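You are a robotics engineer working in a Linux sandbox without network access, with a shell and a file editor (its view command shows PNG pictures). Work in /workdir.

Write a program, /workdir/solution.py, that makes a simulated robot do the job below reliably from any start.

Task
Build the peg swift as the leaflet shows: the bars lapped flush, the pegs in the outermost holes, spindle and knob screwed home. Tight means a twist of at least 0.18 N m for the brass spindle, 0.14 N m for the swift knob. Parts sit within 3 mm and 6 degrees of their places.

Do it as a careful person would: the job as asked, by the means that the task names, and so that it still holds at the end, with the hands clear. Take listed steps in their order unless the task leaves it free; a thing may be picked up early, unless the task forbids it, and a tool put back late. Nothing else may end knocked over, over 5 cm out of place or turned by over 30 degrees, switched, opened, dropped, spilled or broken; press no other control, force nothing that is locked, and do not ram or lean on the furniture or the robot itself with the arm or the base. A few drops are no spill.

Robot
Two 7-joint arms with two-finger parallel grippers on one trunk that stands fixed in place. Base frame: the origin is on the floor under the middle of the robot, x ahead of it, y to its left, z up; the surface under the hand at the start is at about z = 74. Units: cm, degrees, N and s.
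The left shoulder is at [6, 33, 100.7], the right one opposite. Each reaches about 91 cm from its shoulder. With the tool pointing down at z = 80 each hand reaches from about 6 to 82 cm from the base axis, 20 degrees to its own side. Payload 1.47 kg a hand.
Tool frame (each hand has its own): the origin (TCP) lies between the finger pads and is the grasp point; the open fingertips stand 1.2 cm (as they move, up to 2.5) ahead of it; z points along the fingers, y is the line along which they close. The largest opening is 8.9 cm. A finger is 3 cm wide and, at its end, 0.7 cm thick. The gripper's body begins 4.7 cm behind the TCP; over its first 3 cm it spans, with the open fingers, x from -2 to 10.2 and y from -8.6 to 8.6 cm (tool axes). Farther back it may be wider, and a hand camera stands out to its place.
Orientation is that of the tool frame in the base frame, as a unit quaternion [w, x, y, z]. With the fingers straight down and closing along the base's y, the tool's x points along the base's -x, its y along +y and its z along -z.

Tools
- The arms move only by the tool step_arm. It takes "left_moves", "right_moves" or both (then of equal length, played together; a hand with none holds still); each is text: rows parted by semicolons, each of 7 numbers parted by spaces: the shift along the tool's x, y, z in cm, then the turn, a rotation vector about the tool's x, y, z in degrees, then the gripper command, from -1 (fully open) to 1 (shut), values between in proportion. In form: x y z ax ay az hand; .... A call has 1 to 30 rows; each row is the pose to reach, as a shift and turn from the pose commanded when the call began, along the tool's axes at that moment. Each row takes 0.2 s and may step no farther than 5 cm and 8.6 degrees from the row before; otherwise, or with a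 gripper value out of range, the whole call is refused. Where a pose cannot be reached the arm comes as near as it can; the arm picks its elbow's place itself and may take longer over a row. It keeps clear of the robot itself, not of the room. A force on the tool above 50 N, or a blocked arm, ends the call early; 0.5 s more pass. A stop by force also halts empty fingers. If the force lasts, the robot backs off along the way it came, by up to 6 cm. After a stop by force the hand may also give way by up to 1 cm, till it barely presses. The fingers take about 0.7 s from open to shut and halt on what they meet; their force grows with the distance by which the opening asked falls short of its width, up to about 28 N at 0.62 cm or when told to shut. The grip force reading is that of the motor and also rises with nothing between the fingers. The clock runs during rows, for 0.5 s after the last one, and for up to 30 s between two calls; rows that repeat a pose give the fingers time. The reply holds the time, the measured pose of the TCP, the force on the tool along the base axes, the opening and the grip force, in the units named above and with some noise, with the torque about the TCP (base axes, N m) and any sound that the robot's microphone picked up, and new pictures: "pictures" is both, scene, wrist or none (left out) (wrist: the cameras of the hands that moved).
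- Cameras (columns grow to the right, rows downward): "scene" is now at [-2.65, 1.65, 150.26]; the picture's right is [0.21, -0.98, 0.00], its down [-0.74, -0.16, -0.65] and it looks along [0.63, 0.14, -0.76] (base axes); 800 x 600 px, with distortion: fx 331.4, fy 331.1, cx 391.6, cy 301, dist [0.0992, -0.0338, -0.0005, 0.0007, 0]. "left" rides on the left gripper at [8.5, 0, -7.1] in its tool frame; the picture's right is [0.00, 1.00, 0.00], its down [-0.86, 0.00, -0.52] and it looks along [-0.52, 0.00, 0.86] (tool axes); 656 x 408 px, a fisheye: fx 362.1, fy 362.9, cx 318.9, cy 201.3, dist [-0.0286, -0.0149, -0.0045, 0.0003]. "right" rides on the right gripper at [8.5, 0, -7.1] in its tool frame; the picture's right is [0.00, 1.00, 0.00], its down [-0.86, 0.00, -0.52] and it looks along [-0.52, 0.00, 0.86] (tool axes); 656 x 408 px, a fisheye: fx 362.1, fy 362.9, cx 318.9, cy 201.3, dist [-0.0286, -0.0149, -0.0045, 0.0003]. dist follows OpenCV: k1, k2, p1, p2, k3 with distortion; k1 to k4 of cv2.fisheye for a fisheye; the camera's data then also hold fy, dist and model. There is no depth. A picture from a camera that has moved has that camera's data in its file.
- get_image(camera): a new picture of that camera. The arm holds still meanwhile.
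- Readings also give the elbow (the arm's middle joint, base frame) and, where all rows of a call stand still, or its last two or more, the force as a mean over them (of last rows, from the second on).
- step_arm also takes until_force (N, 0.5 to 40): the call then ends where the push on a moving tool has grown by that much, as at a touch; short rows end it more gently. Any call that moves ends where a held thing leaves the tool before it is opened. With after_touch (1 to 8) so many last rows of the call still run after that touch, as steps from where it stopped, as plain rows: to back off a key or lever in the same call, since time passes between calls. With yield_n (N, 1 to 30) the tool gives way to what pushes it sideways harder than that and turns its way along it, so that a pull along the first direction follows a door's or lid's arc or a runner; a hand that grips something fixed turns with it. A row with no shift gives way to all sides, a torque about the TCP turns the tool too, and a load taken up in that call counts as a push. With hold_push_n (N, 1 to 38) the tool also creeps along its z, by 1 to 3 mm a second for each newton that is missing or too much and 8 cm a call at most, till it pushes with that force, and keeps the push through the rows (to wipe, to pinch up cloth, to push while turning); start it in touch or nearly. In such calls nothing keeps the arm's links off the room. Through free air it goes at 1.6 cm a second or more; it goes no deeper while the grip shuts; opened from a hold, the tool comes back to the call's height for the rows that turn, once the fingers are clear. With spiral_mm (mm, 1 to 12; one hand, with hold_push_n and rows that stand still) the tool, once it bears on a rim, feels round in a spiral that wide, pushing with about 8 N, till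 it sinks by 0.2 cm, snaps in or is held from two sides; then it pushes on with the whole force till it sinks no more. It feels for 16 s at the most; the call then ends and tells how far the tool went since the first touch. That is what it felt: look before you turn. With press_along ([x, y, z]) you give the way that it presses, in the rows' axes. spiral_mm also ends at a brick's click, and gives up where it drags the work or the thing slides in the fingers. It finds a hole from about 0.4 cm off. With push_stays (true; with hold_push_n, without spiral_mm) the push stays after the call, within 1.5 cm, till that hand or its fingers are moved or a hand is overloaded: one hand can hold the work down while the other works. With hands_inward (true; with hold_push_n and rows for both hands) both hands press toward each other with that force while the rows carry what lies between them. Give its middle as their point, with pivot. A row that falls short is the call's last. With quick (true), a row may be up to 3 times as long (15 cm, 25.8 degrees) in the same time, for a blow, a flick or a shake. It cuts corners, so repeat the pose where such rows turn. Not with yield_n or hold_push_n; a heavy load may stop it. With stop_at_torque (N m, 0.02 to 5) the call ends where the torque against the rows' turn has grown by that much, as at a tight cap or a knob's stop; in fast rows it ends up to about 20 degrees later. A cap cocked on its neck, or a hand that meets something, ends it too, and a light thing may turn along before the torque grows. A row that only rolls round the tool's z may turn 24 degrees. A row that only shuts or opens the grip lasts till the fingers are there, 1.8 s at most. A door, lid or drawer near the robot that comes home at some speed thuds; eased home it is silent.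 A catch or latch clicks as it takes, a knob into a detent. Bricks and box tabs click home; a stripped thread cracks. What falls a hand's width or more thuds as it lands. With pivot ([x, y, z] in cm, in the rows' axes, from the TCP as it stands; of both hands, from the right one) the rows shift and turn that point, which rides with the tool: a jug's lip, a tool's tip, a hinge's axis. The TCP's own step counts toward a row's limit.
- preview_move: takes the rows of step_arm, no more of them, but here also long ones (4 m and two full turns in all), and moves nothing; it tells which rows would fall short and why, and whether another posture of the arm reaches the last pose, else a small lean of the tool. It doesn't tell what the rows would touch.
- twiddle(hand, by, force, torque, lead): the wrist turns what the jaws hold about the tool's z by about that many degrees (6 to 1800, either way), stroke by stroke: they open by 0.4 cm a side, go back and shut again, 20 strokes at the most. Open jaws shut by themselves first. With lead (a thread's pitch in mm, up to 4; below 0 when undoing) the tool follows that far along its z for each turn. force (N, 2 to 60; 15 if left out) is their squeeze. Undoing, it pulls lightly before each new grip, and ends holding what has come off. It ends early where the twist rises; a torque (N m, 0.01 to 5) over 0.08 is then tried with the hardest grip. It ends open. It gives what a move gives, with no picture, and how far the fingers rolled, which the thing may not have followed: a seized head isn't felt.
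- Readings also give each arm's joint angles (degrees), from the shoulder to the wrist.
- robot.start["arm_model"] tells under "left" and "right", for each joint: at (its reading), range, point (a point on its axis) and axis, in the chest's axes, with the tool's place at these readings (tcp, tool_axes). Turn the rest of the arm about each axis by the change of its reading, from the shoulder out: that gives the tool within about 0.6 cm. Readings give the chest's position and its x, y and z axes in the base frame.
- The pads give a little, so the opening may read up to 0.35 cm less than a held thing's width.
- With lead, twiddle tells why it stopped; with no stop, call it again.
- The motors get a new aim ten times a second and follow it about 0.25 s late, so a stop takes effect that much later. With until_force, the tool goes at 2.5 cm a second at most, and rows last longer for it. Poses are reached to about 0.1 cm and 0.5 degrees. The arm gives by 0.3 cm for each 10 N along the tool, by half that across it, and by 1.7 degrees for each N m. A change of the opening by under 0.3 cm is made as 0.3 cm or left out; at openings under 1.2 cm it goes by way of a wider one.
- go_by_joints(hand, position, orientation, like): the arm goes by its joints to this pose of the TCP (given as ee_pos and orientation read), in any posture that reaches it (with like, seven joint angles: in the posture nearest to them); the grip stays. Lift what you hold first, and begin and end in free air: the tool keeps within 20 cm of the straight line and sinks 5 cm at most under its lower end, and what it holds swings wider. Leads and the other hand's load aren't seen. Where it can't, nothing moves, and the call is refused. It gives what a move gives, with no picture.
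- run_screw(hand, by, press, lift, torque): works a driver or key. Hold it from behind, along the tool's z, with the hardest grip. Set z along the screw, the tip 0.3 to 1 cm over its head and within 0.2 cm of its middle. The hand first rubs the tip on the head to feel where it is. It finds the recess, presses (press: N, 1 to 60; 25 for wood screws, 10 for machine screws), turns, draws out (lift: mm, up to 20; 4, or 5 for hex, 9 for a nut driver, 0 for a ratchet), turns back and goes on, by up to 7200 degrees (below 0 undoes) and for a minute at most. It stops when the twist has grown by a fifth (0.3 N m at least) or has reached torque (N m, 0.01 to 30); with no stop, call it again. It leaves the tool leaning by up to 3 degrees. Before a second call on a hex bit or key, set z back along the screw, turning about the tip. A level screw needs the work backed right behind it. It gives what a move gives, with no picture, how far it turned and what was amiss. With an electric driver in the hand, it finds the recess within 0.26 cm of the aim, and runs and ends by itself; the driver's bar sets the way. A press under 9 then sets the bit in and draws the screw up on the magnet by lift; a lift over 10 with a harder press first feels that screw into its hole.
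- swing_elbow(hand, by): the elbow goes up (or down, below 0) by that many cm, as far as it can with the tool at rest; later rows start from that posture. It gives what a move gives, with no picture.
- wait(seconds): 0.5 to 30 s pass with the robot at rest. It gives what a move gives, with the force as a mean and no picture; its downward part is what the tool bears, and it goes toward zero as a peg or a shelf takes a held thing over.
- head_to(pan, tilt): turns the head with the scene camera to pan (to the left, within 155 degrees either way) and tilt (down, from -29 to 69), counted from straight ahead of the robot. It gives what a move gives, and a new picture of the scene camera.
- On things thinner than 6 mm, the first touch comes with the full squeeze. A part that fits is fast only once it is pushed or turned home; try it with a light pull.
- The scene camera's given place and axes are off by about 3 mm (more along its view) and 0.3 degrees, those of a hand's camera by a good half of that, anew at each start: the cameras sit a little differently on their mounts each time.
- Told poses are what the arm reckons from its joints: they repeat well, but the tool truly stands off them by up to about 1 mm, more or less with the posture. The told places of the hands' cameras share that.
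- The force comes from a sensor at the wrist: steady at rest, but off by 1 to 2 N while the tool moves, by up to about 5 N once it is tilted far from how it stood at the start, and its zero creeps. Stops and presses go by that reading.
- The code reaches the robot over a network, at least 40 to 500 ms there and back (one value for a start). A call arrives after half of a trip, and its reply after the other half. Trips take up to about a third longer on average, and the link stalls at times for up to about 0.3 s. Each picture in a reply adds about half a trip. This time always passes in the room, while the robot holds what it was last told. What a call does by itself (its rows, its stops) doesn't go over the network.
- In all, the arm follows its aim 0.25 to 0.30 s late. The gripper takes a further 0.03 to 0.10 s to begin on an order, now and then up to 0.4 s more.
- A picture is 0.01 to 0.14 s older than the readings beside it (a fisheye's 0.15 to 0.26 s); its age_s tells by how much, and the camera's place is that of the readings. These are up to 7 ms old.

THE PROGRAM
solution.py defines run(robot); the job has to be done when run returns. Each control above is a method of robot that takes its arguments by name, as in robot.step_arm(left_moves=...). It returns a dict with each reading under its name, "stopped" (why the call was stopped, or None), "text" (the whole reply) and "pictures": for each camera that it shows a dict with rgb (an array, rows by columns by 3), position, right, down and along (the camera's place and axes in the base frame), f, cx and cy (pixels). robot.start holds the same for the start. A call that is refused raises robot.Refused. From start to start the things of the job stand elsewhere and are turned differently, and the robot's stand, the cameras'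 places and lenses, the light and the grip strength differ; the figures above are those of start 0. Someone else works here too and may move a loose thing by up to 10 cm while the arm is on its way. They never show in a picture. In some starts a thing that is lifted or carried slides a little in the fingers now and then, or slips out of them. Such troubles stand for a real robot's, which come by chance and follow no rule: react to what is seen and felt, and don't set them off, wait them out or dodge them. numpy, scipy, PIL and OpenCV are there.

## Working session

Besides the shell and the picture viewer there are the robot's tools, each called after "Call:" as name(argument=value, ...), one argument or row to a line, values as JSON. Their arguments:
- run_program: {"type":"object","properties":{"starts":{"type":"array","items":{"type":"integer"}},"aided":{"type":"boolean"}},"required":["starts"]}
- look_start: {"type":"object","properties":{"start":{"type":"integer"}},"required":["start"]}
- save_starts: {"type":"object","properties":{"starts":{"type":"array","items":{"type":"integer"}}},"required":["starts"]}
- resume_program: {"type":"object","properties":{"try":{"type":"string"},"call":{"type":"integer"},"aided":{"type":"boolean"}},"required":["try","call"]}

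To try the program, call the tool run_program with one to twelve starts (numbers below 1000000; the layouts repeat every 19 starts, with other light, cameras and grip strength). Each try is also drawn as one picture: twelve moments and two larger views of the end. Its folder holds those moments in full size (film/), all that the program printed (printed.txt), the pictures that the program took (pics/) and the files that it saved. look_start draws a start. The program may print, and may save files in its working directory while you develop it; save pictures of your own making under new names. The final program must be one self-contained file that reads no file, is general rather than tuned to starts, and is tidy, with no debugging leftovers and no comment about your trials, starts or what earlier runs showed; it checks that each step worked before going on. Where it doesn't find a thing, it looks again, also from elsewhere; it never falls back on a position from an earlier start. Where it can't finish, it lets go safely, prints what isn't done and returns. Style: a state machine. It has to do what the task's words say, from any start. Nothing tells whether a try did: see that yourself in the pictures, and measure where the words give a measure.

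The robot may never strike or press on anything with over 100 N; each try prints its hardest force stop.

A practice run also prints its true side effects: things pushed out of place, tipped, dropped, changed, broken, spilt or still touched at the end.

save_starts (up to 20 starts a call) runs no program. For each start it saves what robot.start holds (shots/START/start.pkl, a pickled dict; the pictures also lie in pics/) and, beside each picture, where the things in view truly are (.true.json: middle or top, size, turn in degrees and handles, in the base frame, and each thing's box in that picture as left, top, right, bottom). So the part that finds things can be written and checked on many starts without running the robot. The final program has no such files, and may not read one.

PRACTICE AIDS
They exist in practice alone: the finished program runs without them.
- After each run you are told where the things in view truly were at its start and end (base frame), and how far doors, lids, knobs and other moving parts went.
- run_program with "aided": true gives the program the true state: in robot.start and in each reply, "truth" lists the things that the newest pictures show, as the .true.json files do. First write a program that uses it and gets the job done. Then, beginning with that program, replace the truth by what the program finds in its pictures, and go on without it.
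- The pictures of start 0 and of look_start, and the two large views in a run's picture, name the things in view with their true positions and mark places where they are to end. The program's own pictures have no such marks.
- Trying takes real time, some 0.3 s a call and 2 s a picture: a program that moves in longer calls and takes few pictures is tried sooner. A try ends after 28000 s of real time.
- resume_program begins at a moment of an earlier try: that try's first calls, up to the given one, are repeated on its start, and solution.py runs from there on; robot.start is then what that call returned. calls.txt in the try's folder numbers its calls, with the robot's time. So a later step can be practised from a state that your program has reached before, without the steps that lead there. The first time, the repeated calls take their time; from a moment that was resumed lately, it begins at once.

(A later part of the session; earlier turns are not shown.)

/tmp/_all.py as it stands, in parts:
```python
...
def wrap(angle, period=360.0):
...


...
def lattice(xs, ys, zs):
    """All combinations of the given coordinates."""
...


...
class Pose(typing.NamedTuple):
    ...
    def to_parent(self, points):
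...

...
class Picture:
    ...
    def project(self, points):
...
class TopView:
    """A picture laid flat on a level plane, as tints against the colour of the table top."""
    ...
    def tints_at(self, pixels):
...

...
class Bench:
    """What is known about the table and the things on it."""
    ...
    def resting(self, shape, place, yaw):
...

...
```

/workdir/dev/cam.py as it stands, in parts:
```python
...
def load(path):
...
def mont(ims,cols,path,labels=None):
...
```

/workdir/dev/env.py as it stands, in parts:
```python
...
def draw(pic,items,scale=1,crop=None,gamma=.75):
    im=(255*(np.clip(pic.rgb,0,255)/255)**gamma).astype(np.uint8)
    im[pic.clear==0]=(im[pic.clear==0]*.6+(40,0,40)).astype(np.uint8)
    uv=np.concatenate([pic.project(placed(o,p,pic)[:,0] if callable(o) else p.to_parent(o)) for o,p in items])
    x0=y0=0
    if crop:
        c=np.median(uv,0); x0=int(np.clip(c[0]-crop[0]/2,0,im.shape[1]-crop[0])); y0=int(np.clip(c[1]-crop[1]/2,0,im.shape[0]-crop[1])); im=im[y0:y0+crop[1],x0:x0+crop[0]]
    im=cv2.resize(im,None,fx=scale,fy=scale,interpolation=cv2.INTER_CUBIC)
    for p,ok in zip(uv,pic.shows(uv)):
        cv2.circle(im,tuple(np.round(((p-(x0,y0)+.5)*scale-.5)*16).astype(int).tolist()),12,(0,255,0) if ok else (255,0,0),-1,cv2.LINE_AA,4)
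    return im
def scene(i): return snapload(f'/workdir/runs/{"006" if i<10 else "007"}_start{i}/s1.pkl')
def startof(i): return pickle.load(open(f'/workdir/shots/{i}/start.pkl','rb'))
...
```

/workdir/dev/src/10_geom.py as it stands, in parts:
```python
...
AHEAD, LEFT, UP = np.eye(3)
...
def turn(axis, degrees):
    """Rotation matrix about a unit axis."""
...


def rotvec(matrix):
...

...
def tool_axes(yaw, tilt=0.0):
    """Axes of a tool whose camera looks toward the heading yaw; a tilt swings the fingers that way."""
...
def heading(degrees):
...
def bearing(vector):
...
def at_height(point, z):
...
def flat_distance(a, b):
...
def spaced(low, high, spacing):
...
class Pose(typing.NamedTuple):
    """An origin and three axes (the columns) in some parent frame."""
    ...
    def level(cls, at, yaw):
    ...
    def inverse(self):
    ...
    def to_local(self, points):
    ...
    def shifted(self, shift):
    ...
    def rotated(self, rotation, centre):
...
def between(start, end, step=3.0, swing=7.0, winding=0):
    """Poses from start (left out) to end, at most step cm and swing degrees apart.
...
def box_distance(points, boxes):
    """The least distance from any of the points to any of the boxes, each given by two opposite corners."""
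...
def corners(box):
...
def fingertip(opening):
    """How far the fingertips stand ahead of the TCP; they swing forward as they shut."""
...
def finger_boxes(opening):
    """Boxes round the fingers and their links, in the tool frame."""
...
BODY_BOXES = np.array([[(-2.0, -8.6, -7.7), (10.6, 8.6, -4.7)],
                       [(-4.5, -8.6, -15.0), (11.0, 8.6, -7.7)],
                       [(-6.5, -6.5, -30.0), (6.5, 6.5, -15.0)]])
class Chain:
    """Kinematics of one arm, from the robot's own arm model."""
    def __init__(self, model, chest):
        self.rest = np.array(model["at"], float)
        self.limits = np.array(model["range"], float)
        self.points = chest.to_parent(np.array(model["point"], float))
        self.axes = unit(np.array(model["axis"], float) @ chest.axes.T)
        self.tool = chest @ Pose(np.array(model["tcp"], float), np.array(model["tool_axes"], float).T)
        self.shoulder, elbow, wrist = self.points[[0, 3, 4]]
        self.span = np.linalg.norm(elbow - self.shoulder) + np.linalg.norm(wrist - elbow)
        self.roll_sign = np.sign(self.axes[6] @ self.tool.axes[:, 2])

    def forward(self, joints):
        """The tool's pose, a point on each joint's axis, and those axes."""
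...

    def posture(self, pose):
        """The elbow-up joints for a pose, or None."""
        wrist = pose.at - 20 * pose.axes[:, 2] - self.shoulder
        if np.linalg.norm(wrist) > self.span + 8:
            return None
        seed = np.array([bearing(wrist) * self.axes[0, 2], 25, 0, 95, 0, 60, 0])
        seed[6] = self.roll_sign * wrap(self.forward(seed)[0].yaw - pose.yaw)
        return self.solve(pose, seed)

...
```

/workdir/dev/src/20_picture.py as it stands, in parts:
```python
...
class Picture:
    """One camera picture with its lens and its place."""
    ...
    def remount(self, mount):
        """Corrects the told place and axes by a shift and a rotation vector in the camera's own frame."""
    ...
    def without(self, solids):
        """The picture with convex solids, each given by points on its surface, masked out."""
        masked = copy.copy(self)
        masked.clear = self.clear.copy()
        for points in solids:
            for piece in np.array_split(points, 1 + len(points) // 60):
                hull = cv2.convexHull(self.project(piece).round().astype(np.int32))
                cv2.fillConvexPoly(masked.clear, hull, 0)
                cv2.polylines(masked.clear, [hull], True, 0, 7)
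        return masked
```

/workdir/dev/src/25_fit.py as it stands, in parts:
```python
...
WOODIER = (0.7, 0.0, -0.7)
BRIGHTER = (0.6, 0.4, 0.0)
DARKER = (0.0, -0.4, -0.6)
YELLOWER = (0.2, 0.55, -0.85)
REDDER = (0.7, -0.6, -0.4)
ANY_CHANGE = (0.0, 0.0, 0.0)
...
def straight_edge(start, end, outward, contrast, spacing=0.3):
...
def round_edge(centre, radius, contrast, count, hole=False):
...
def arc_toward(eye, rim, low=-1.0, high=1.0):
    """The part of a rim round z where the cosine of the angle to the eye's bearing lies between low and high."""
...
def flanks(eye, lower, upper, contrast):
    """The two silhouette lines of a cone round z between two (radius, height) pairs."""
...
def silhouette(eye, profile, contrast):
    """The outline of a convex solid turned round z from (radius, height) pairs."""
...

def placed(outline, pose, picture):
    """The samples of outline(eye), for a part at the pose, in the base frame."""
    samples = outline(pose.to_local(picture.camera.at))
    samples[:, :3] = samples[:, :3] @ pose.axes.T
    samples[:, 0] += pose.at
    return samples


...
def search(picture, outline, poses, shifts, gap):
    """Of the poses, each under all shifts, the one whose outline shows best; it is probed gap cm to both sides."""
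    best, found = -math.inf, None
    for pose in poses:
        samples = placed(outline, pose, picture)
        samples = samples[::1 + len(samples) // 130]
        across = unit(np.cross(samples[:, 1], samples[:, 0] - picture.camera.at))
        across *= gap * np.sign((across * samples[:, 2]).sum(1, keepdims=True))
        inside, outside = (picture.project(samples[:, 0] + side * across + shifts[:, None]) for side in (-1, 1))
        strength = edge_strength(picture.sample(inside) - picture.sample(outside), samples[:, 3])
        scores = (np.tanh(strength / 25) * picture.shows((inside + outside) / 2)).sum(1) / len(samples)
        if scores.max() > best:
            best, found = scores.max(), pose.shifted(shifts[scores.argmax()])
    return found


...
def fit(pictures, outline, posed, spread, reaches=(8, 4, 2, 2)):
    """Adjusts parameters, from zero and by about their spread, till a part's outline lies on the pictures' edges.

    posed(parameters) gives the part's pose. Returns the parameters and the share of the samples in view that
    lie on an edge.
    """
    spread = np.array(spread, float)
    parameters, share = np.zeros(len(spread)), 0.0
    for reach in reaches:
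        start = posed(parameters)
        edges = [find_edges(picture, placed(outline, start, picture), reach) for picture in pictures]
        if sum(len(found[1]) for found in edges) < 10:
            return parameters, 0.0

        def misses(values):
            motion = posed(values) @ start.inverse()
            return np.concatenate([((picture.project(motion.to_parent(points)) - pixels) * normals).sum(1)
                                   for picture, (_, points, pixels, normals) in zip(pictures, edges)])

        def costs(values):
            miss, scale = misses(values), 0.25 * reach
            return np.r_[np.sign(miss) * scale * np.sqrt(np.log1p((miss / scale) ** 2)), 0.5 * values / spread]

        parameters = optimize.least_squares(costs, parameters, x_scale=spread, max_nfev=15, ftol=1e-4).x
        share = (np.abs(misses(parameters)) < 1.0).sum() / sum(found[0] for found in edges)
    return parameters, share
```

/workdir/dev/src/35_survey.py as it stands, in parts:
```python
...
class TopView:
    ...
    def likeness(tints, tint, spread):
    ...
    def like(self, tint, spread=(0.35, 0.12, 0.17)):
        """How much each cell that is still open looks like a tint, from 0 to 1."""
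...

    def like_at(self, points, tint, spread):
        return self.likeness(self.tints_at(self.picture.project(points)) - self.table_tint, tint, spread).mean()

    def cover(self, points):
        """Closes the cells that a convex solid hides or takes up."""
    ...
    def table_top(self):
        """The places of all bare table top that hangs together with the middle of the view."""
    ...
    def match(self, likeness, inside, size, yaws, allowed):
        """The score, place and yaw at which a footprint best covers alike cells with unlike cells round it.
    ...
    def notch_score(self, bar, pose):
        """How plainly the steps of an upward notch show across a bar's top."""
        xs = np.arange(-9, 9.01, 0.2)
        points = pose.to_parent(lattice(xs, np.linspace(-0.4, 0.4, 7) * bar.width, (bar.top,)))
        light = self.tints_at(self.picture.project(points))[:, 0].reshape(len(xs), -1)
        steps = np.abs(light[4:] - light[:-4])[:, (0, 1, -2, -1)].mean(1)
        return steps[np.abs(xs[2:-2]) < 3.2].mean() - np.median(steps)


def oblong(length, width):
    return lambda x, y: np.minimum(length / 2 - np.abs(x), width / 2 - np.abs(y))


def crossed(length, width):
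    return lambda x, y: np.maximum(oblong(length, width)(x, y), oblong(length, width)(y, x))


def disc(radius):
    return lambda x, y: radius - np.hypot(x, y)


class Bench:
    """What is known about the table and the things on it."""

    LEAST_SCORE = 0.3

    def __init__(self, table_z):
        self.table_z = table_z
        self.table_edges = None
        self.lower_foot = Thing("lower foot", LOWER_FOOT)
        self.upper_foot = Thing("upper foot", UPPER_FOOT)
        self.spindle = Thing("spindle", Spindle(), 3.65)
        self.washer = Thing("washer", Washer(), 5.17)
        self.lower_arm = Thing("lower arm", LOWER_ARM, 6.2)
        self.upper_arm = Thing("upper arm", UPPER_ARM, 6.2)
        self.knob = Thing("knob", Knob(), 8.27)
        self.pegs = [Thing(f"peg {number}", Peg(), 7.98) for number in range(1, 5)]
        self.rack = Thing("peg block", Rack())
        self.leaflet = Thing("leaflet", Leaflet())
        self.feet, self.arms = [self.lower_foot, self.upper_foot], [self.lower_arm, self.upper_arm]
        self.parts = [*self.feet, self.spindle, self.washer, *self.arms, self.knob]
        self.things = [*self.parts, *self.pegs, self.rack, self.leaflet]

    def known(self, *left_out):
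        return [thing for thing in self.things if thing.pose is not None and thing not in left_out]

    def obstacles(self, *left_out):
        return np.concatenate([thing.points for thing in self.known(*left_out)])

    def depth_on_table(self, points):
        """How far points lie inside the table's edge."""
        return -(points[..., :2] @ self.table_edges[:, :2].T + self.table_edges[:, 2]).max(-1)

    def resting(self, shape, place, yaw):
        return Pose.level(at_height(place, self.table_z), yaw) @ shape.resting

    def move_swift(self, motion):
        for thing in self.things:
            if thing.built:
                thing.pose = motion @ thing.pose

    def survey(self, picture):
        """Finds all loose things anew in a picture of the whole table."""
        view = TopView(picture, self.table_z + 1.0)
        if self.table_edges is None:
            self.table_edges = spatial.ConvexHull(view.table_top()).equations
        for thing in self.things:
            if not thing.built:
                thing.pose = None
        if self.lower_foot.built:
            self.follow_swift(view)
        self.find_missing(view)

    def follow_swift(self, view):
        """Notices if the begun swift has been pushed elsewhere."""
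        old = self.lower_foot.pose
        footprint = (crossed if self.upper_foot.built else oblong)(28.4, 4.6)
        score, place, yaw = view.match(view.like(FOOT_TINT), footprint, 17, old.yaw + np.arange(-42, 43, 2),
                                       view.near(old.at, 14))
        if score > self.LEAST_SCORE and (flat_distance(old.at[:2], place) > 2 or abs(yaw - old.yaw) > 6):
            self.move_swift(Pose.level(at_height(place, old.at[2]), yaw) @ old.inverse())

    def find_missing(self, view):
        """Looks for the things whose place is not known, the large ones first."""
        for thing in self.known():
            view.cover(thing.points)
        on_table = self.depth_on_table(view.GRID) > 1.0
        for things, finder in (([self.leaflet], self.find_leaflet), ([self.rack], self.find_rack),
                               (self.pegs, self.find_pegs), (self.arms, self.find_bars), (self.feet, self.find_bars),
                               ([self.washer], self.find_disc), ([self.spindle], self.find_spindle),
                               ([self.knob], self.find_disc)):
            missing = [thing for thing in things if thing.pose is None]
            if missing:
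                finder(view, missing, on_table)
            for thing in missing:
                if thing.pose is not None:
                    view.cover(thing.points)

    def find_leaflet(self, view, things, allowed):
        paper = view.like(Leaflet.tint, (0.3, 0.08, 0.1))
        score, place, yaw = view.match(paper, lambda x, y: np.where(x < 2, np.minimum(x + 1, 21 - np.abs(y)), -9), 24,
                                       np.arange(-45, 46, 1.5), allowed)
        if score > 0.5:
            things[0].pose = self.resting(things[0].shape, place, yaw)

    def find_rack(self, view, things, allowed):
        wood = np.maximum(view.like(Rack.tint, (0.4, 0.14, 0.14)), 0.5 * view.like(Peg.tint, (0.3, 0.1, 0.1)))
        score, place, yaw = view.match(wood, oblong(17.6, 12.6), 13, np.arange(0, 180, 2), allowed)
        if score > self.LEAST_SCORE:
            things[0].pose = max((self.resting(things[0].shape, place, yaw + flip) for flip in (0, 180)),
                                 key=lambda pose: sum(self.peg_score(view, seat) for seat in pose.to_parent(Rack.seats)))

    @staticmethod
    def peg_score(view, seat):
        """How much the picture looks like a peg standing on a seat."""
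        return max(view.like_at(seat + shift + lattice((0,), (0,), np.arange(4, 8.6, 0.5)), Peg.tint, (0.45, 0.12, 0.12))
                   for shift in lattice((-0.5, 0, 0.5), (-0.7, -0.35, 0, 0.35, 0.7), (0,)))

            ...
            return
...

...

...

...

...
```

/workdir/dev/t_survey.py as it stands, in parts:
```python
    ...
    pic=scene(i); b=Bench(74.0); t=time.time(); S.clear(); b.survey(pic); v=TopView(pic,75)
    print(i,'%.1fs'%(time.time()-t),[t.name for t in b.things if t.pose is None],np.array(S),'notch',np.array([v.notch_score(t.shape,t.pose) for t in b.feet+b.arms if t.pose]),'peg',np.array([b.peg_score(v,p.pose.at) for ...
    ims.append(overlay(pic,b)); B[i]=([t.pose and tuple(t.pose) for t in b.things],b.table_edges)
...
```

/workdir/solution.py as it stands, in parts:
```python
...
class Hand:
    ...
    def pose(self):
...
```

View /tmp/a.png

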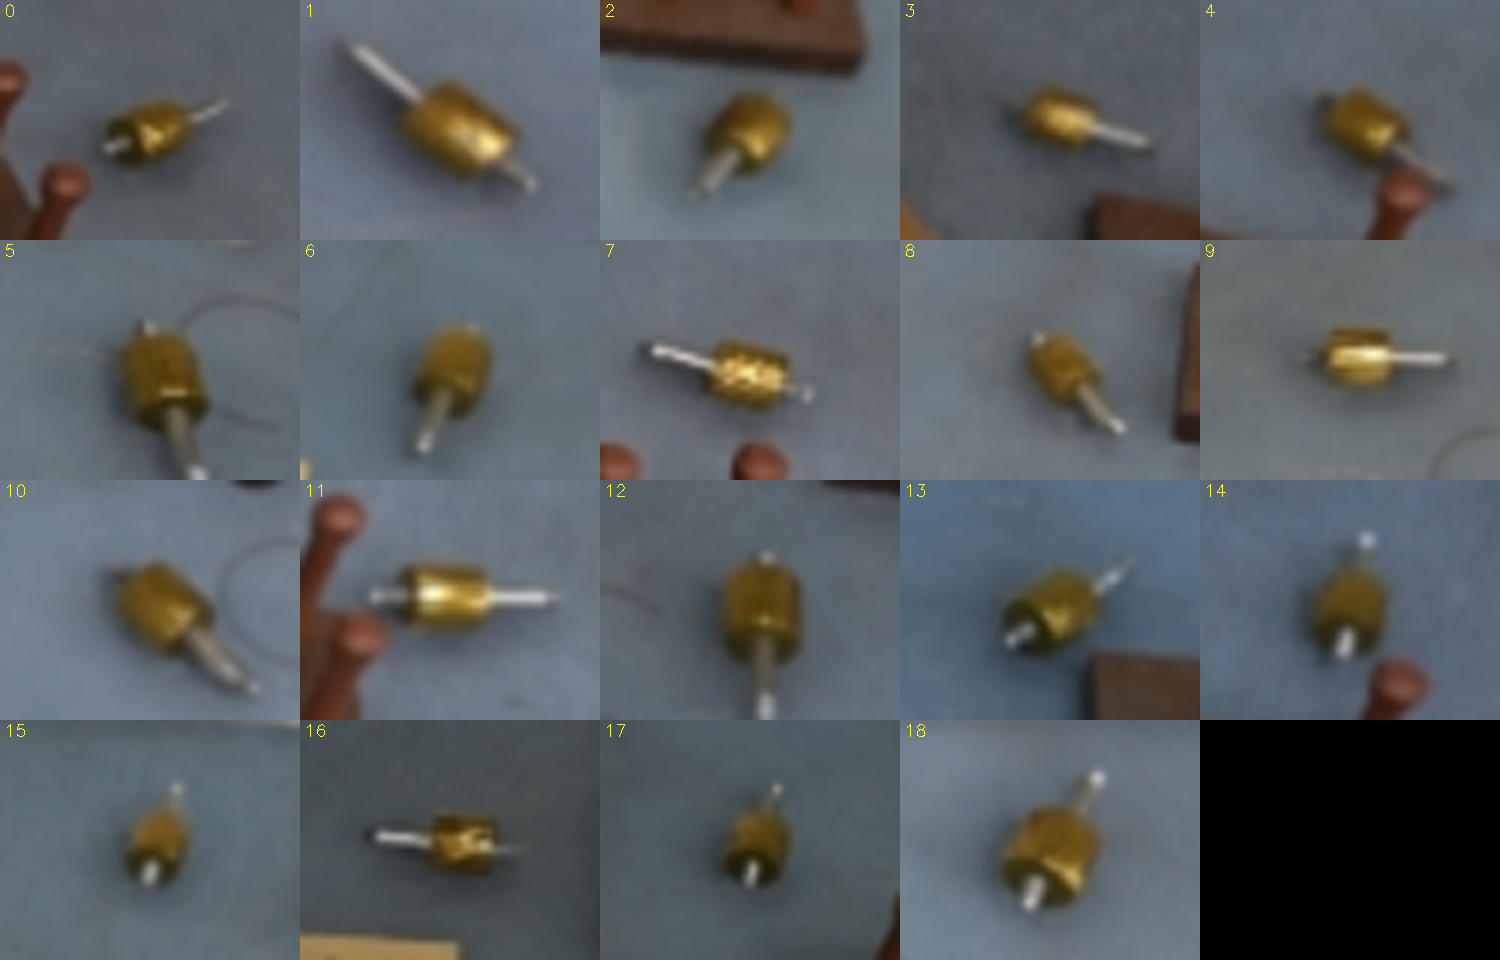

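```bash
cd /workdir; sed -i 's/tint, width = (0.15, 0.27, 0.7), 3.0/tint, width = (-0.25, 0.29, 0.86), 3.0/' dev/src/30_parts.py; sed -i 's/view.like(shape.tint, (0.6, 0.14, 0.3)), disc(1.6)/view.like(shape.tint, (0.9, 0.16, 0.4)), disc(1.6)/' dev/src/35_survey.py; python dev/t_survey.py
```

```text
0 4.9s [] [0.92 0.78 0.82 0.83 0.81 0.81 0.89 0.89 0.81 0.81 0.93 0.89 0.78] notch [0.09 0.   0.11 0.02] peg [0.84 0.83 0.82 0.51]
1 5.1s [] [0.93 0.8  0.84 0.87 0.83 0.84 0.89 0.9  0.87 0.87 0.93 0.88 0.81] notch [0.05 0.   0.08 0.01] peg [0.89 0.88 0.88 0.77]
2 5.2s [] [0.94 0.77 0.9  0.9  0.82 0.83 0.88 0.88 0.87 0.87 0.95 0.78 0.82] notch [0.06 0.   0.07 0.01] peg [0.92 0.84 0.82 0.66]
3 5.0s [] [0.97 0.77 0.87 0.87 0.82 0.82 0.85 0.86 0.79 0.79 0.95 0.86 0.82] notch [0.06 0.   0.07 0.01] peg [0.76 0.69 0.68 0.6 ]
4 4.9s [] [0.97 0.77 0.83 0.86 0.8  0.8  0.92 0.93 0.8  0.81 0.92 0.91 0.83] notch [0.07 0.01 0.1  0.02] peg [0.98 0.97 0.96 0.89]
5 4.9s [] [0.95 0.81 0.81 0.81 0.81 0.82 0.9  0.91 0.89 0.89 0.94 0.82 0.81] notch [0.1  0.   0.11 0.01] peg [0.91 0.85 0.83 0.55]
6 4.8s [] [0.96 0.78 0.85 0.85 0.82 0.82 0.91 0.92 0.88 0.89 0.93 0.84 0.81] notch [0.14 0.   0.1  0.01] peg [0.86 0.74 0.67 0.65]
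7 4.9s [] [0.95 0.79 0.86 0.9  0.79 0.79 0.77 0.77 0.75 0.75 0.92 0.87 0.81] notch [0.06 0.   0.08 0.01] peg [0.8  0.8  0.75 0.7 ]
8 5.0s [] [0.94 0.74 0.83 0.84 0.79 0.8  0.9  0.9  0.74 0.74 0.92 0.9  0.8 ] notch [0.08 0.   0.11 0.03] peg [0.84 0.82 0.79 0.63]
9 5.1s [] [0.96 0.76 0.88 0.9  0.82 0.82 0.9  0.9  0.82 0.82 0.91 0.71 0.86] notch [0.08 0.   0.08 0.01] peg [0.97 0.94 0.93 0.53]
10 5.0s [] [0.95 0.78 0.85 0.85 0.82 0.82 0.93 0.93 0.9  0.9  0.95 0.9  0.81] notch [ 0.05 -0.    0.09  0.02] peg [0.92 0.9  0.79 0.54]
11 4.9s [] [0.96 0.77 0.9  0.9  0.82 0.82 0.94 0.94 0.89 0.89 0.94 0.8  0.79] notch [0.1  0.   0.08 0.01] peg [0.91 0.86 0.81 0.73]
12 4.8s [] [0.93 0.74 0.88 0.88 0.81 0.82 0.93 0.94 0.87 0.88 0.92 0.78 0.81] notch [0.08 0.   0.1  0.02] peg [0.85 0.82 0.81 0.59]
13 5.1s [] [0.94 0.78 0.91 0.91 0.8  0.81 0.9  0.9  0.79 0.79 0.9  0.88 0.74] notch [0.07 0.   0.1  0.01] peg [0.83 0.81 0.71 0.64]
14 5.1s [] [0.95 0.78 0.85 0.86 0.81 0.83 0.89 0.9  0.8  0.8  0.94 0.82 0.82] notch [0.06 0.   0.08 0.02] peg [0.75 0.74 0.7  0.53]
15 4.9s [] [0.96 0.8  0.87 0.9  0.84 0.84 0.89 0.89 0.74 0.74 0.69 0.83 0.79] notch [0.07 0.   0.08 0.01] peg [0.93 0.89 0.87 0.87]
16 4.9s [] [0.95 0.75 0.89 0.9  0.79 0.79 0.93 0.93 0.74 0.74 0.92 0.85 0.82] notch [ 0.07 -0.    0.07  0.02] peg [0.93 0.9  0.85 0.39]
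17 4.7s [] [0.95 0.79 0.83 0.84 0.8  0.8  0.89 0.89 0.82 0.82 0.92 0.82 0.82] notch [0.09 0.   0.09 0.02] peg [0.94 0.86 0.7  0.64]
18 4.5s [] [0.94 0.79 0.82 0.83 0.81 0.81 0.92 0.93 0.81 0.81 0.92 0.83 0.75] notch [0.08 0.01 0.08 0.01] peg [0.78 0.71 0.71 0.61]
```

View /tmp/b.png

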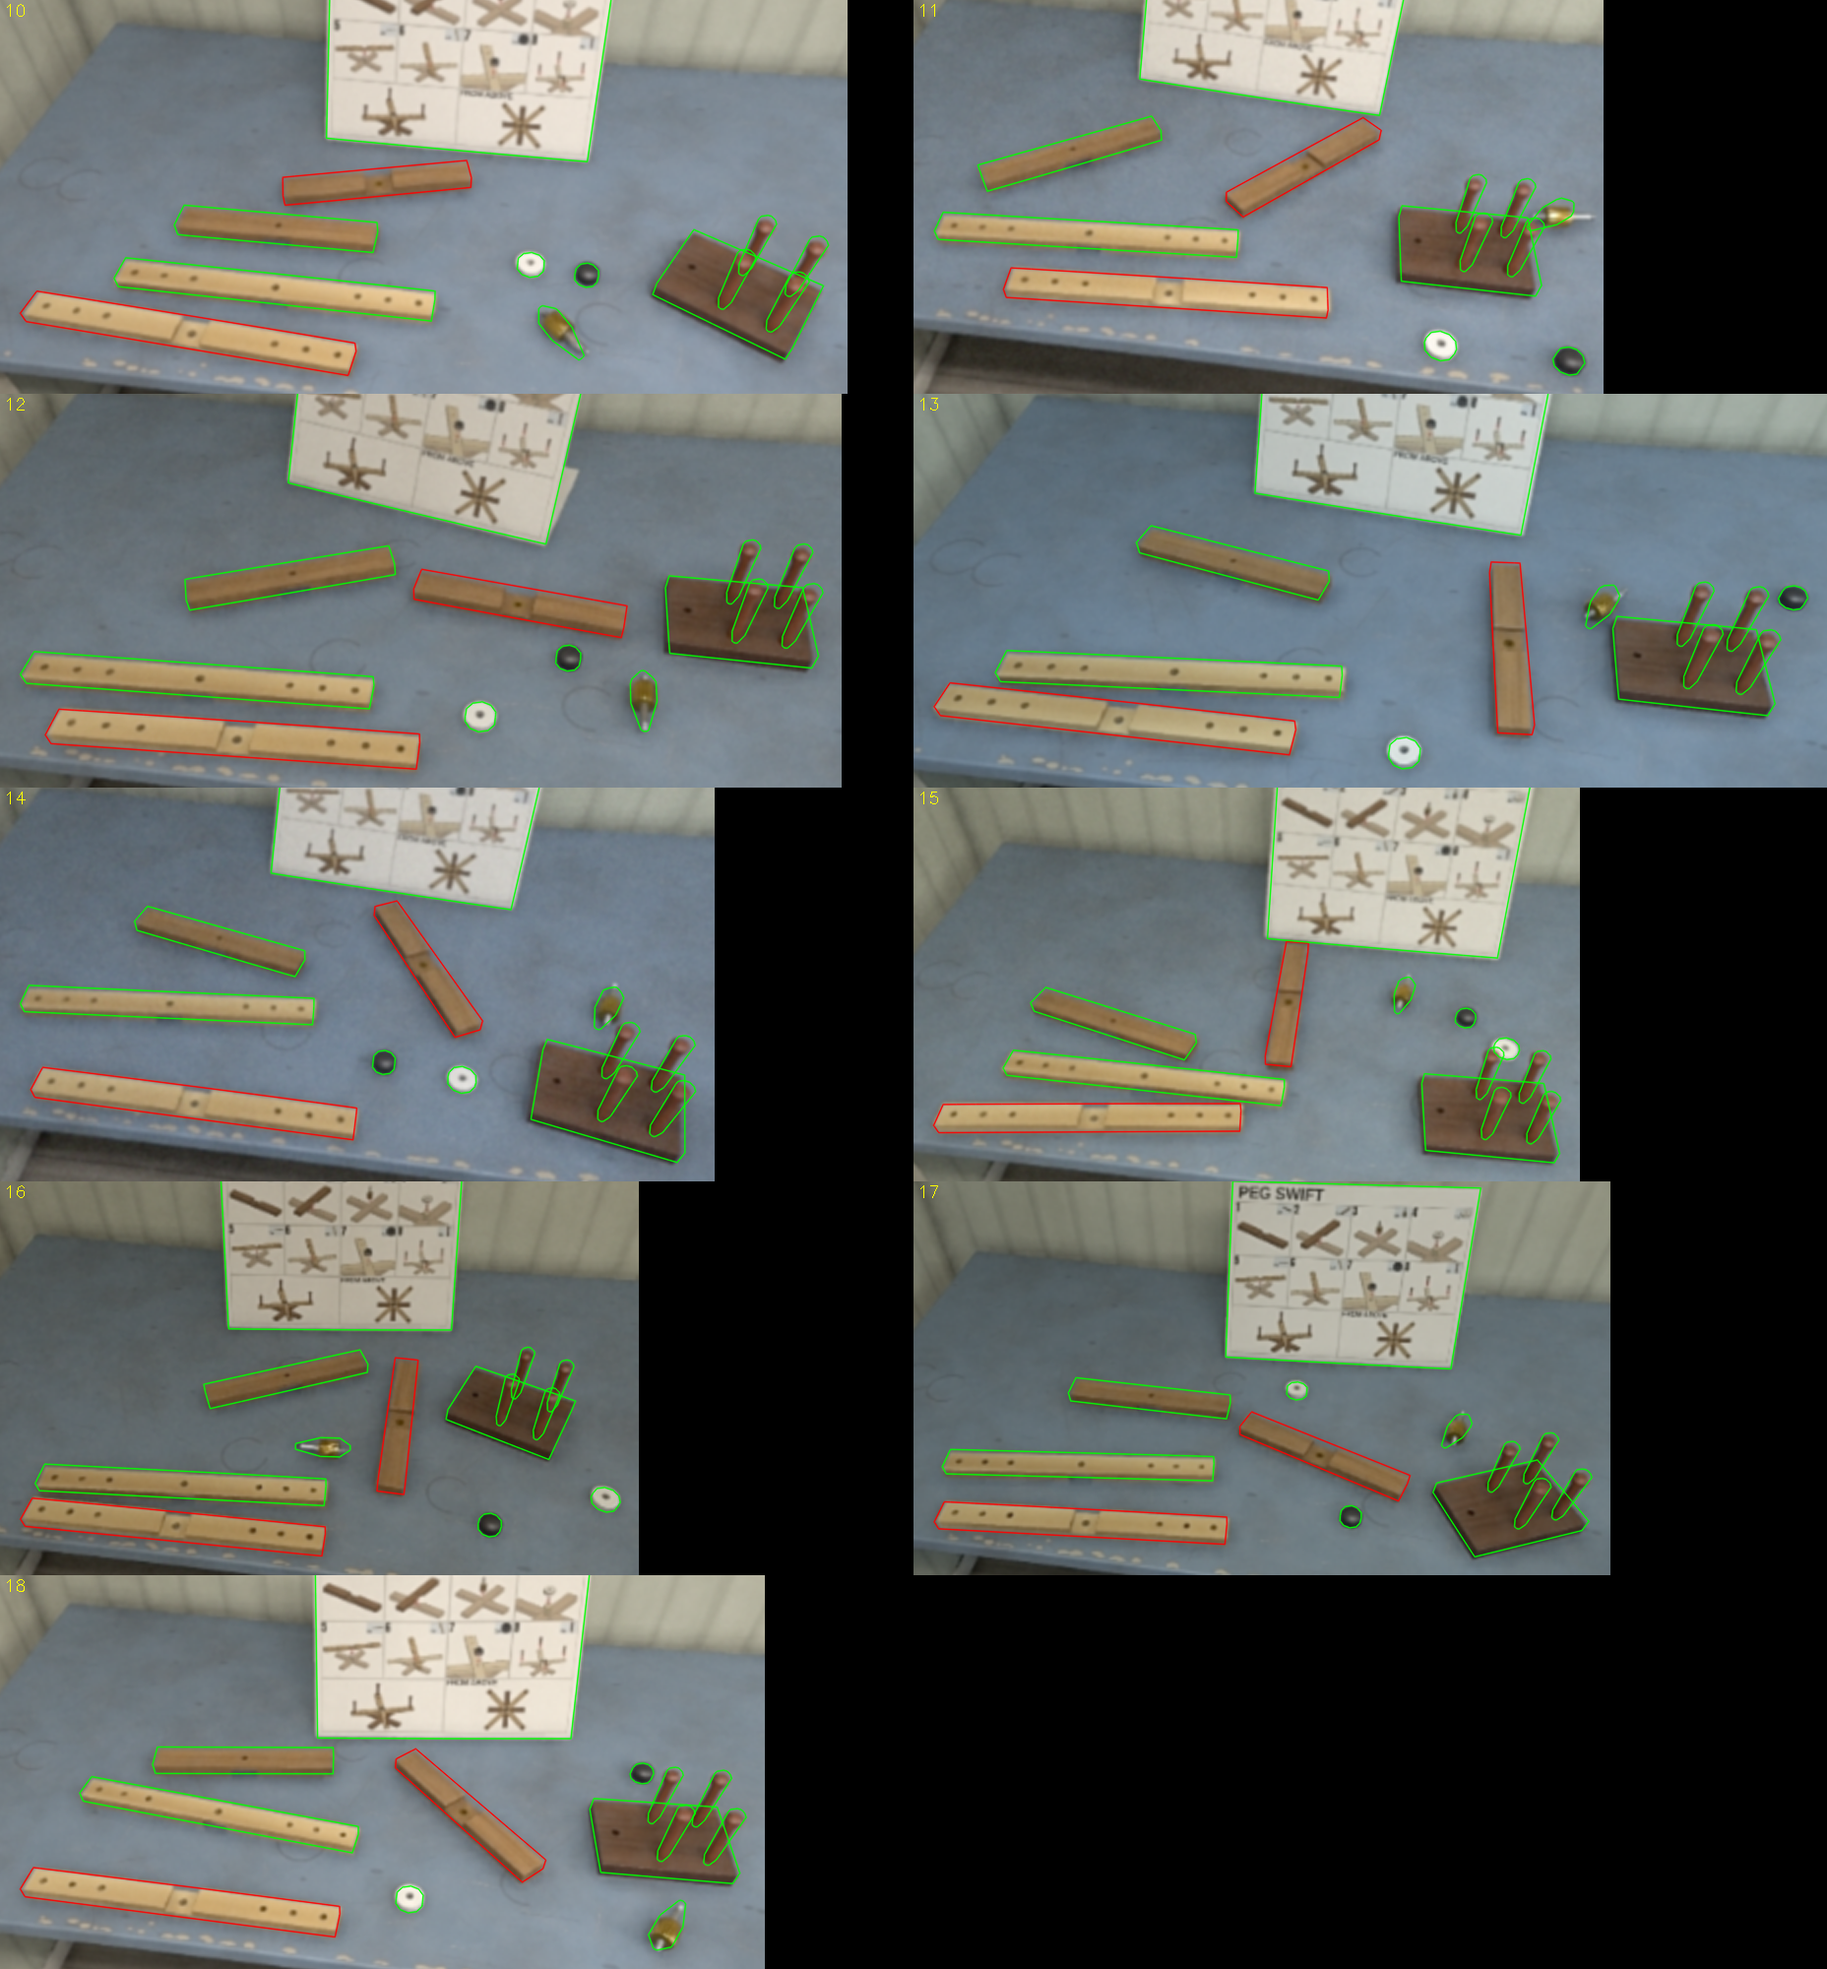

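```bash
cd /workdir; python - <<'E'
exec(open('/workdir/dev/env.py').read())
B=pickle.load(open('dev/benches.pkl','rb'))
T=[-55,50,150,-105,-140,-170,160,75,-145,-85,-140,-85,180,-45,-20,-12,90,-20,-35]
V={i:TopView(scene(i),75) for i in range(19)}
b=Bench(74)
for lo,w,cap in [(3.6,(1,1,1),.4),(3.9,(1,1,1),.4),(3.6,(.5,1,1),.3),(3.6,(1,2,2),.4),(3.2,(1,2,2),.3),(3.6,(.3,1,1),.15)]:
    out=[]
    for i in range(19):
        view=V[i]; place=B[i][0][2][0][:2]
        def pin_score(pose):
            pin = pose.to_parent(lattice((0,), (0,), np.arange(lo, 5.3, 0.25)))
            l,m,r = (view.tints_at(view.picture.project(pin + side * pose.axes[:, 1]))@w for side in (-1, 0, 1))
            return (m-np.maximum(l,r)).clip(0,cap).mean()
        poses = [b.resting(b.spindle.shape, place + shift[:2], yaw) for yaw in range(0, 360, 6) for shift in lattice((-0.3, 0, 0.3), (-0.3, 0, 0.3), (0,))]
        out.append(round(wrap(max(poses,key=pin_score).yaw-T[i])))
    print(lo,w,cap,out)
E
```

```text
3.6 (1, 1, 1) 0.4 [-173, -8, -6, -9, -22, 2, 14, 3, -5, 1, 8, -5, 0, -171, 2, -180, 6, -178, 5]
3.9 (1, 1, 1) 0.4 [-173, -8, -6, -9, -22, 2, 14, 3, -5, 1, 8, -11, 0, -171, -4, -180, 6, -178, -1]
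3.6 (0.5, 1, 1) 0.3 [-155, -8, -6, -9, -22, 2, 14, 9, -5, -5, 8, -5, 0, -153, 2, -180, 6, -172, 5]
3.6 (1, 2, 2) 0.4 [-149, -8, -12, -3, -22, 2, 8, 3, -11, 1, 8, -11, 0, -105, -4, -180, 6, -178, 5]
3.2 (1, 2, 2) 0.3 [-149, -8, -6, -3, -22, 8, 8, -3, -11, 1, 8, -5, -6, -153, -4, -180, 6, -172, -1]
3.6 (0.3, 1, 1) 0.15 [-155, -8, -12, -3, -22, 2, 8, 3, -5, 1, 8, -143, -6, -105, -142, -180, 6, 2, -1]
```

```bash
cd /workdir; python - <<'E'
exec(open('/workdir/dev/env.py').read())
B=pickle.load(open('dev/benches.pkl','rb'))
T=[-55,50,150,-105,-140,-170,160,75,-145,-85,-140,-85,180,-45,-20,-12,90,-20,-35]
V={i:TopView(scene(i),75) for i in range(19)}
b=Bench(74)
for lo,w,cap,sh in [(3.6,(1,1,1),.4,.2),(3.9,(1,1,1),.4,.2),(3.9,(1,1,1),.4,.0),(4.2,(1,1,1),.4,.2),(3.6,(1,2,2),.4,.2),(3.9,(1,2,2),.3,.2)]:
    out=[]
    for i in range(19):
        view=V[i]; place=B[i][0][2][0][:2]; eye=view.picture.camera.at
        place=place+(eye[:2]-place)*.5/(eye[2]-75)
        def pin_score(pose):
            pin = pose.to_parent(lattice((0,), (0,), np.arange(lo, 5.3, 0.25)))
            l,m,r = (view.tints_at(view.picture.project(pin + side * pose.axes[:, 1]))@w for side in (-1, 0, 1))
            return (m-np.maximum(l,r)).clip(0,cap).mean()
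        poses = [b.resting(b.spindle.shape, place + shift[:2], yaw) for yaw in range(0, 360, 5) for shift in lattice((-sh, 0, sh), (-sh, 0, sh), (0,))]
        out.append(round(wrap(max(poses,key=pin_score).yaw-T[i])))
    print(lo,w,cap,out)
E
```

```text
3.6 (1, 1, 1) 0.4 [0, -15, -5, 0, -20, 5, 15, -5, 0, 5, 15, 0, 5, 0, 0, 7, -5, 5, 0]
3.9 (1, 1, 1) 0.4 [0, -15, -5, 0, -20, 5, 15, -5, 0, 5, 15, 0, 5, 0, 0, 7, 0, 5, 0]
3.9 (1, 1, 1) 0.4 [0, -15, -5, 0, -20, 5, 15, -5, 0, 5, 15, 0, 0, 0, 0, 2, 0, 5, 0]
4.2 (1, 1, 1) 0.4 [0, -15, -5, 0, -20, 5, 10, -5, 0, 5, 15, 0, 5, 0, 0, 2, 0, 5, 0]
3.6 (1, 2, 2) 0.4 [0, -15, -10, 0, -20, 10, 10, -5, 0, 5, 15, -145, 0, 0, 0, 2, -5, 5, 0]
3.9 (1, 2, 2) 0.3 [0, -15, -5, 0, -20, 5, 10, 105, 0, 5, 15, -145, 0, 0, 0, 2, -5, 5, 0]
```

```bash
cd /workdir; python - <<'E'
def sub(path,*pairs):
    s=open(path).read()
    for a,b in pairs:
        assert s.count(a)==1,(path,a,s.count(a))
        s=s.replace(a,b)
    open(path,'w').write(s)
sub('dev/src/10_geom.py',
('''        self.roll_sign = np.sign(self.axes[6] @ self.tool.axes[:, 2])
''','''        self.wrist = self.tool.to_local(wrist)
        self.roll_sign = np.sign(self.axes[6] @ self.tool.axes[:, 2])
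'''),
('''        wrist = pose.at - 20 * pose.axes[:, 2] - self.shoulder
        if np.linalg.norm(wrist) > self.span + 8:
            return None
        seed = np.array([bearing(wrist) * self.axes[0, 2], 25, 0, 95, 0, 60, 0])
''','''        if self.spare_reach(pose) < 0:
            return None
        outward = bearing(pose.to_parent(self.wrist[2] * UP) - self.shoulder)
        seed = np.array([outward * self.axes[0, 2], 25, 0, 95, 0, 60, 0])
'''),
('''    def posture(self, pose):''','''    def spare_reach(self, pose):
        """About how much farther the wrist could be from the shoulder than at this pose."""
        x, y, z = pose.to_local(self.shoulder)
        return self.span - math.hypot(math.hypot(x, y) - math.hypot(*self.wrist[:2]), z - self.wrist[2])

    def raised(self, pose, z):
        """The pose lifted to at least a height, and drawn toward the shoulder as far as the reach demands."""
        pose = Pose(at_height(pose.at, max(z, pose.at[2])), pose.axes)
        return pose.shifted(max(0.0, 2.0 - self.spare_reach(pose)) * heading(bearing(self.shoulder - pose.at)))

    def posture(self, pose):'''))
sub('dev/src/20_picture.py',
('''            for piece in np.array_split(points, 1 + len(points) // 60):
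                hull = cv2.convexHull(self.project(piece).round().astype(np.int32))
''','''            for first in range(0, len(points), 30):
                hull = cv2.convexHull(self.project(points[first:first + 44]).round().astype(np.int32))
'''),
('''        """The picture with convex solids, each given by points on its surface, masked out."""''',
 '''        """The picture with solids masked out; each is given by points on its surface, in order along it."""'''))
sub('dev/src/25_fit.py',
('''def placed(outline, pose, picture):
    """The samples of outline(eye), for a part at the pose, in the base frame."""
    samples = outline(pose.to_local(picture.camera.at))
''','''def placed(outline, pose, eye):
    """The samples that outline(eye) gives for a part at the pose, in the pose's parent frame."""
    samples = outline(pose.to_local(eye))
'''),
('samples = placed(outline, pose, picture)\n        samples = samples[::','samples = placed(outline, pose, picture.camera.at)\n        samples = samples[::'),
('placed(outline, start, picture), reach)','placed(outline, start, picture.camera.at), reach)'))
sub('dev/env.py',('placed(o,p,pic)[:,0]','placed(o,p,pic.camera.at)[:,0]'))
E
cat > dev/src/30_parts.py <<'E'


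# ---------------------------------------------------------------- the shapes of the things

def slab(low, high):
    return lattice(spaced(low[0], high[0], 0.9), spaced(low[1], high[1], 0.9), (low[2], high[2]))


def lathe(profile):
    rings = [(r0 + share * (r1 - r0), z0 + share * (z1 - z0)) for (r0, z0), (r1, z1) in itertools.pairwise(profile)
             for share in np.linspace(0, 1, 2 + int(z1 - z0))]
    return np.concatenate([round_edge(z * UP, radius, ANY_CHANGE, 10)[:, 0] for radius, z in rings])


def pinch(point, axes, width, floor):
    """The tool pose with these axes at which the pads meet a point while the fingertips just clear the floor."""
    pad = lattice(np.linspace(-1.5, 1.5, 7), (0,), fingertip(width) - np.linspace(0, 3, 13)) @ axes.T
    z = floor + 0.3 - pad[:, 2].min() + abs(axes[2, 1]) * (width / 2 + 1.2)
    touching = np.exp(-((pad[:, 2] + z - point[2]) / 0.6) ** 2)
    return Pose(at_height(point - touching @ pad / touching.sum(), z), axes)


class Grasp(typing.NamedTuple):
    """The tool's pose in a thing's frame before the fingers shut, and the thing's in the tool's frame after."""

    tool: Pose
    held: Pose
    cost: float

    @classmethod
    def of(cls, pose, tool, cost, settled=None):
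        return cls(pose.inverse() @ tool, tool.inverse() @ (settled or pose), cost)


def lengthwise_grasps(pose, width, floor, middle, offsets, tilts, rolls):
    """Grasps across a long thing; one taken with a roll turns about its length till it lies flat on the pads."""
    for flip, offset, tilt, roll in itertools.product((0, 180), offsets, tilts, rolls):
        along = heading(pose.yaw + flip)
        rolled = turn(along, roll)
        tool = pinch(middle + offset * along, rolled @ tool_axes(pose.yaw + flip, tilt), width, floor)
        yield Grasp.of(pose, tool, abs(tilt) / 15 + abs(roll) / 5 + abs(offset) / 8, pose.rotated(rolled, middle))


class Shape:
    """A shape's z axis points up as it stands in the finished swift.

    skin is a cloud of points on its surface; tint its colour against the table top's (differences of logarithms:
    light, red - green, green - blue); width the opening at which it is held; resting its pose on the table;
    view where the hand holds it, from over its seat, to see both (ahead, aside, up). grasps() gives those that
    serve to build it in or, with any_way, all that serve to move it.
    """

    skin: np.ndarray
    tint: tuple
    width: float
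    resting = Pose(np.zeros(3))
    view = (5.0, 0.0, 1.5)
    tilts = (0, -15, -30)

    @functools.cached_property
    def box(self):
        return np.array([self.skin.min(0), self.skin.max(0)])

    def grasps(self, pose, floor, any_way):
        middle = pose.to_parent(self.box.mean(0))
        return [Grasp.of(pose, pinch(middle, tool_axes(yaw, tilt), self.width, floor), -tilt / 15)
                for yaw in range(0, 360, 20) for tilt in ((0, -15, -30, -45) if any_way else self.tilts)]


class Bar(Shape):
    view = (0.0, 5.0, 2.5)

    def __init__(self, length, width, bottom, top, bore, peg_holes, tint, notch_up):
        self.length, self.width, self.bottom, self.top, self.bore = length, width, bottom, top, bore
        self.peg_holes, self.tint, self.notch_up = peg_holes, tint, notch_up
        self.skin = slab((-length / 2, -width / 2, bottom), (length / 2, width / 2, top))

    def sides(self, eye):
        """The outline without the middle, where bars lap."""
        x, y, parts = self.length / 2, self.width / 2, []
        for side in (1, -1):
            z = self.bottom if side * eye[1] > y else self.top
            parts += [straight_edge((end * (y + 0.6), side * y, z), (end * (x - 0.3), side * y, z), side * LEFT, WOODIER)
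                      for end in (1, -1)]
            z = self.bottom if side * eye[0] > x else self.top
            parts.append(straight_edge((side * x, 0.3 - y, z), (side * x, y - 0.3, z), side * AHEAD, WOODIER, 0.2))
            parts += [round_edge((side * hole, 0, self.top), 0.455, BRIGHTER, 20, hole=True) for hole in self.peg_holes]
        return np.concatenate(parts)

    def outline(self, eye):
        z = (self.bottom + self.top) / 2 if self.notch_up else self.top
        return np.concatenate([self.sides(eye), round_edge(z * UP, self.bore, BRIGHTER, 28, hole=True)])

    def grasps(self, pose, floor, any_way):
        offsets, rolls = ((0, 4.4, -4.4, 8), (0, 8, -8, 15, -15)) if any_way else ((4.4, 6.0), (0,))
        return list(lengthwise_grasps(pose, self.width, floor, pose.to_parent(self.box.mean(0)), offsets, self.tilts, rolls))


class Spindle(Shape):
    """Its origin is the middle of the brass barrel; the stud points down, the pin up."""

    skin = lathe([(0.4, -3.1), (0.4, -1.5), (1.5, -1.49), (1.5, 1.49), (0.46, 1.5), (0.46, 5.4)])
    tint, width = (-0.25, 0.29, 0.86), 3.0
    resting = Pose(1.45 * UP, turn(LEFT, 90))
    view = (3.0, 3.5, 2.5)

    def outline(self, eye):
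        parts = [silhouette(eye, [(1.47, -1.5), (1.47, 1.5)], YELLOWER), flanks(eye, (0.46, 2.6), (0.46, 4.4), ANY_CHANGE)]
        if eye[2] > 7:
            parts += [arc_toward(eye, round_edge(1.5 * UP, 1.45, ANY_CHANGE, 44), low=0.3),
                      round_edge(5.3 * UP, 0.3, ANY_CHANGE, 20)]
        return np.concatenate(parts)

    def grasps(self, pose, floor, any_way):
        """To be stood up it is taken with the fingers slanting toward the stud."""
        if any_way:
            return list(lengthwise_grasps(pose, self.width, floor, pose.at, (0,), (0, -15, -30, -45), (0, 15, -15, 25, -25)))
        return [Grasp.of(pose, pinch(pose.at, tool_axes(pose.yaw + 180, tilt), self.width, floor - 0.1), abs(tilt - 26))
                for tilt in (26, 31)]


class Washer(Shape):
    skin = lathe([(1.85, 0.0), (1.85, 1.0)])
    tint, width = (0.7, 0.11, 0.12), 3.7
    tilts = (0, -15)

    def outline(self, _eye):
        return np.concatenate([round_edge(UP, 1.85, ANY_CHANGE, 60), round_edge(UP, 0.51, BRIGHTER, 24, hole=True)])


class Knob(Shape):
    profile = [(1.54, 0.0), (1.54, 1.35), (1.23, 1.8), (0.7, 1.95)]
    skin = lathe(profile)
    tint, width = (-0.9, 0.1, 0.07), 3.1
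    tilts = (0,)

    def outline(self, eye):
        return silhouette(eye, self.profile, DARKER)


class Peg(Shape):
    """Its origin is the shoulder above the tenon."""

    head = 8.42
    skin = lathe([(0.4, -1.4), (0.4, -0.01), (0.78, 0.0), (0.66, 7.2), (1.03, head), (0.6, 8.92)])
    tint, width = (-0.35, 0.48, 0.28), 2.06
    view = (0.0, 4.0, 2.0)

    def outline(self, eye):
        return np.concatenate([flanks(eye, (0.66, 1.6), (0.66, 6.0), REDDER),
                               arc_toward(eye, round_edge(0 * UP, 0.78, REDDER, 24), low=0.2),
                               arc_toward(eye, round_edge(self.head * UP, 1.03, REDDER, 40), high=-0.05),
                               arc_toward(eye, round_edge(8.92 * UP, 0.6, ANY_CHANGE, 24), low=-0.3)])

    def grasps(self, pose, floor, any_way):
        return [Grasp.of(pose, Pose(pose.to_parent(self.head * UP), tool_axes(yaw, tilt)), -tilt / 15)
                for yaw in range(0, 360, 20) for tilt in self.tilts]


class Rack(Shape):
    skin = slab((-8.5, -6.0, 0.0), (8.5, 6.0, 2.3))
    tint = (-0.65, 0.42, 0.36)
    seats = lattice((-0.5, 5.5), (-3.5, 3.5), (2.3,))


class Leaflet(Shape):
    """Its origin is the middle of the lower edge; it leans back along x."""

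    skin = np.array([(0.6 * z, y, z) for z in spaced(0, 26.2, 1.5) for y in spaced(-21, 21, 1.5)])
    tint = (0.54, 0.13, 0.13)


FOOT_TINT, ARM_TINT = (-0.16, 0.40, 0.54), (0.32, 0.30, 0.50)
PEG_RADIUS, ROTOR_RADIUS = 19.0, 21.2
LOWER_FOOT = Bar(28.0, 4.0, 0.2, 2.15, 0.395, (), FOOT_TINT, notch_up=True)
UPPER_FOOT = Bar(28.0, 4.0, 0.2, 2.15, 0.43, (), FOOT_TINT, notch_up=False)
LOWER_ARM = Bar(42.0, 3.6, 0.03, 1.78, 0.535, (11.0, 15.0, PEG_RADIUS), ARM_TINT, notch_up=True)
UPPER_ARM = Bar(42.0, 3.6, 0.03, 1.78, 0.535, (11.0, 15.0, PEG_RADIUS), ARM_TINT, notch_up=False)


@dataclasses.dataclass(eq=False)
class Thing:
    """A thing on the table.

    The heights are those of its origin over the table: entry where it is still clear of the swift, rest where it
    comes to a stop when lowered in, seat where it ends.
    """

    name: str
    shape: Shape
    entry: float = 0.0
    rest: float = 0.0
    seat: float = 0.0
    pose: Pose = None
    built: bool = False

    @property
    def points(self):
        return self.pose.to_parent(self.shape.skin)
E
python - <<'E'
s=open('/workdir/dev/src/35_survey.py').read()
head=s[:s.index('class Bench:')]
open('/workdir/dev/src/35_survey.py','w').write(head+'''class Bench:
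    """What is known about the table and the things on it."""

    LEAST_SCORE = 0.3

    def __init__(self, table_z):
        self.table_z = table_z
        self.table_edges = None
        self.planned_site = None
        self.lower_foot = Thing("lower foot", LOWER_FOOT, 1.0, 0.0, 0.0)
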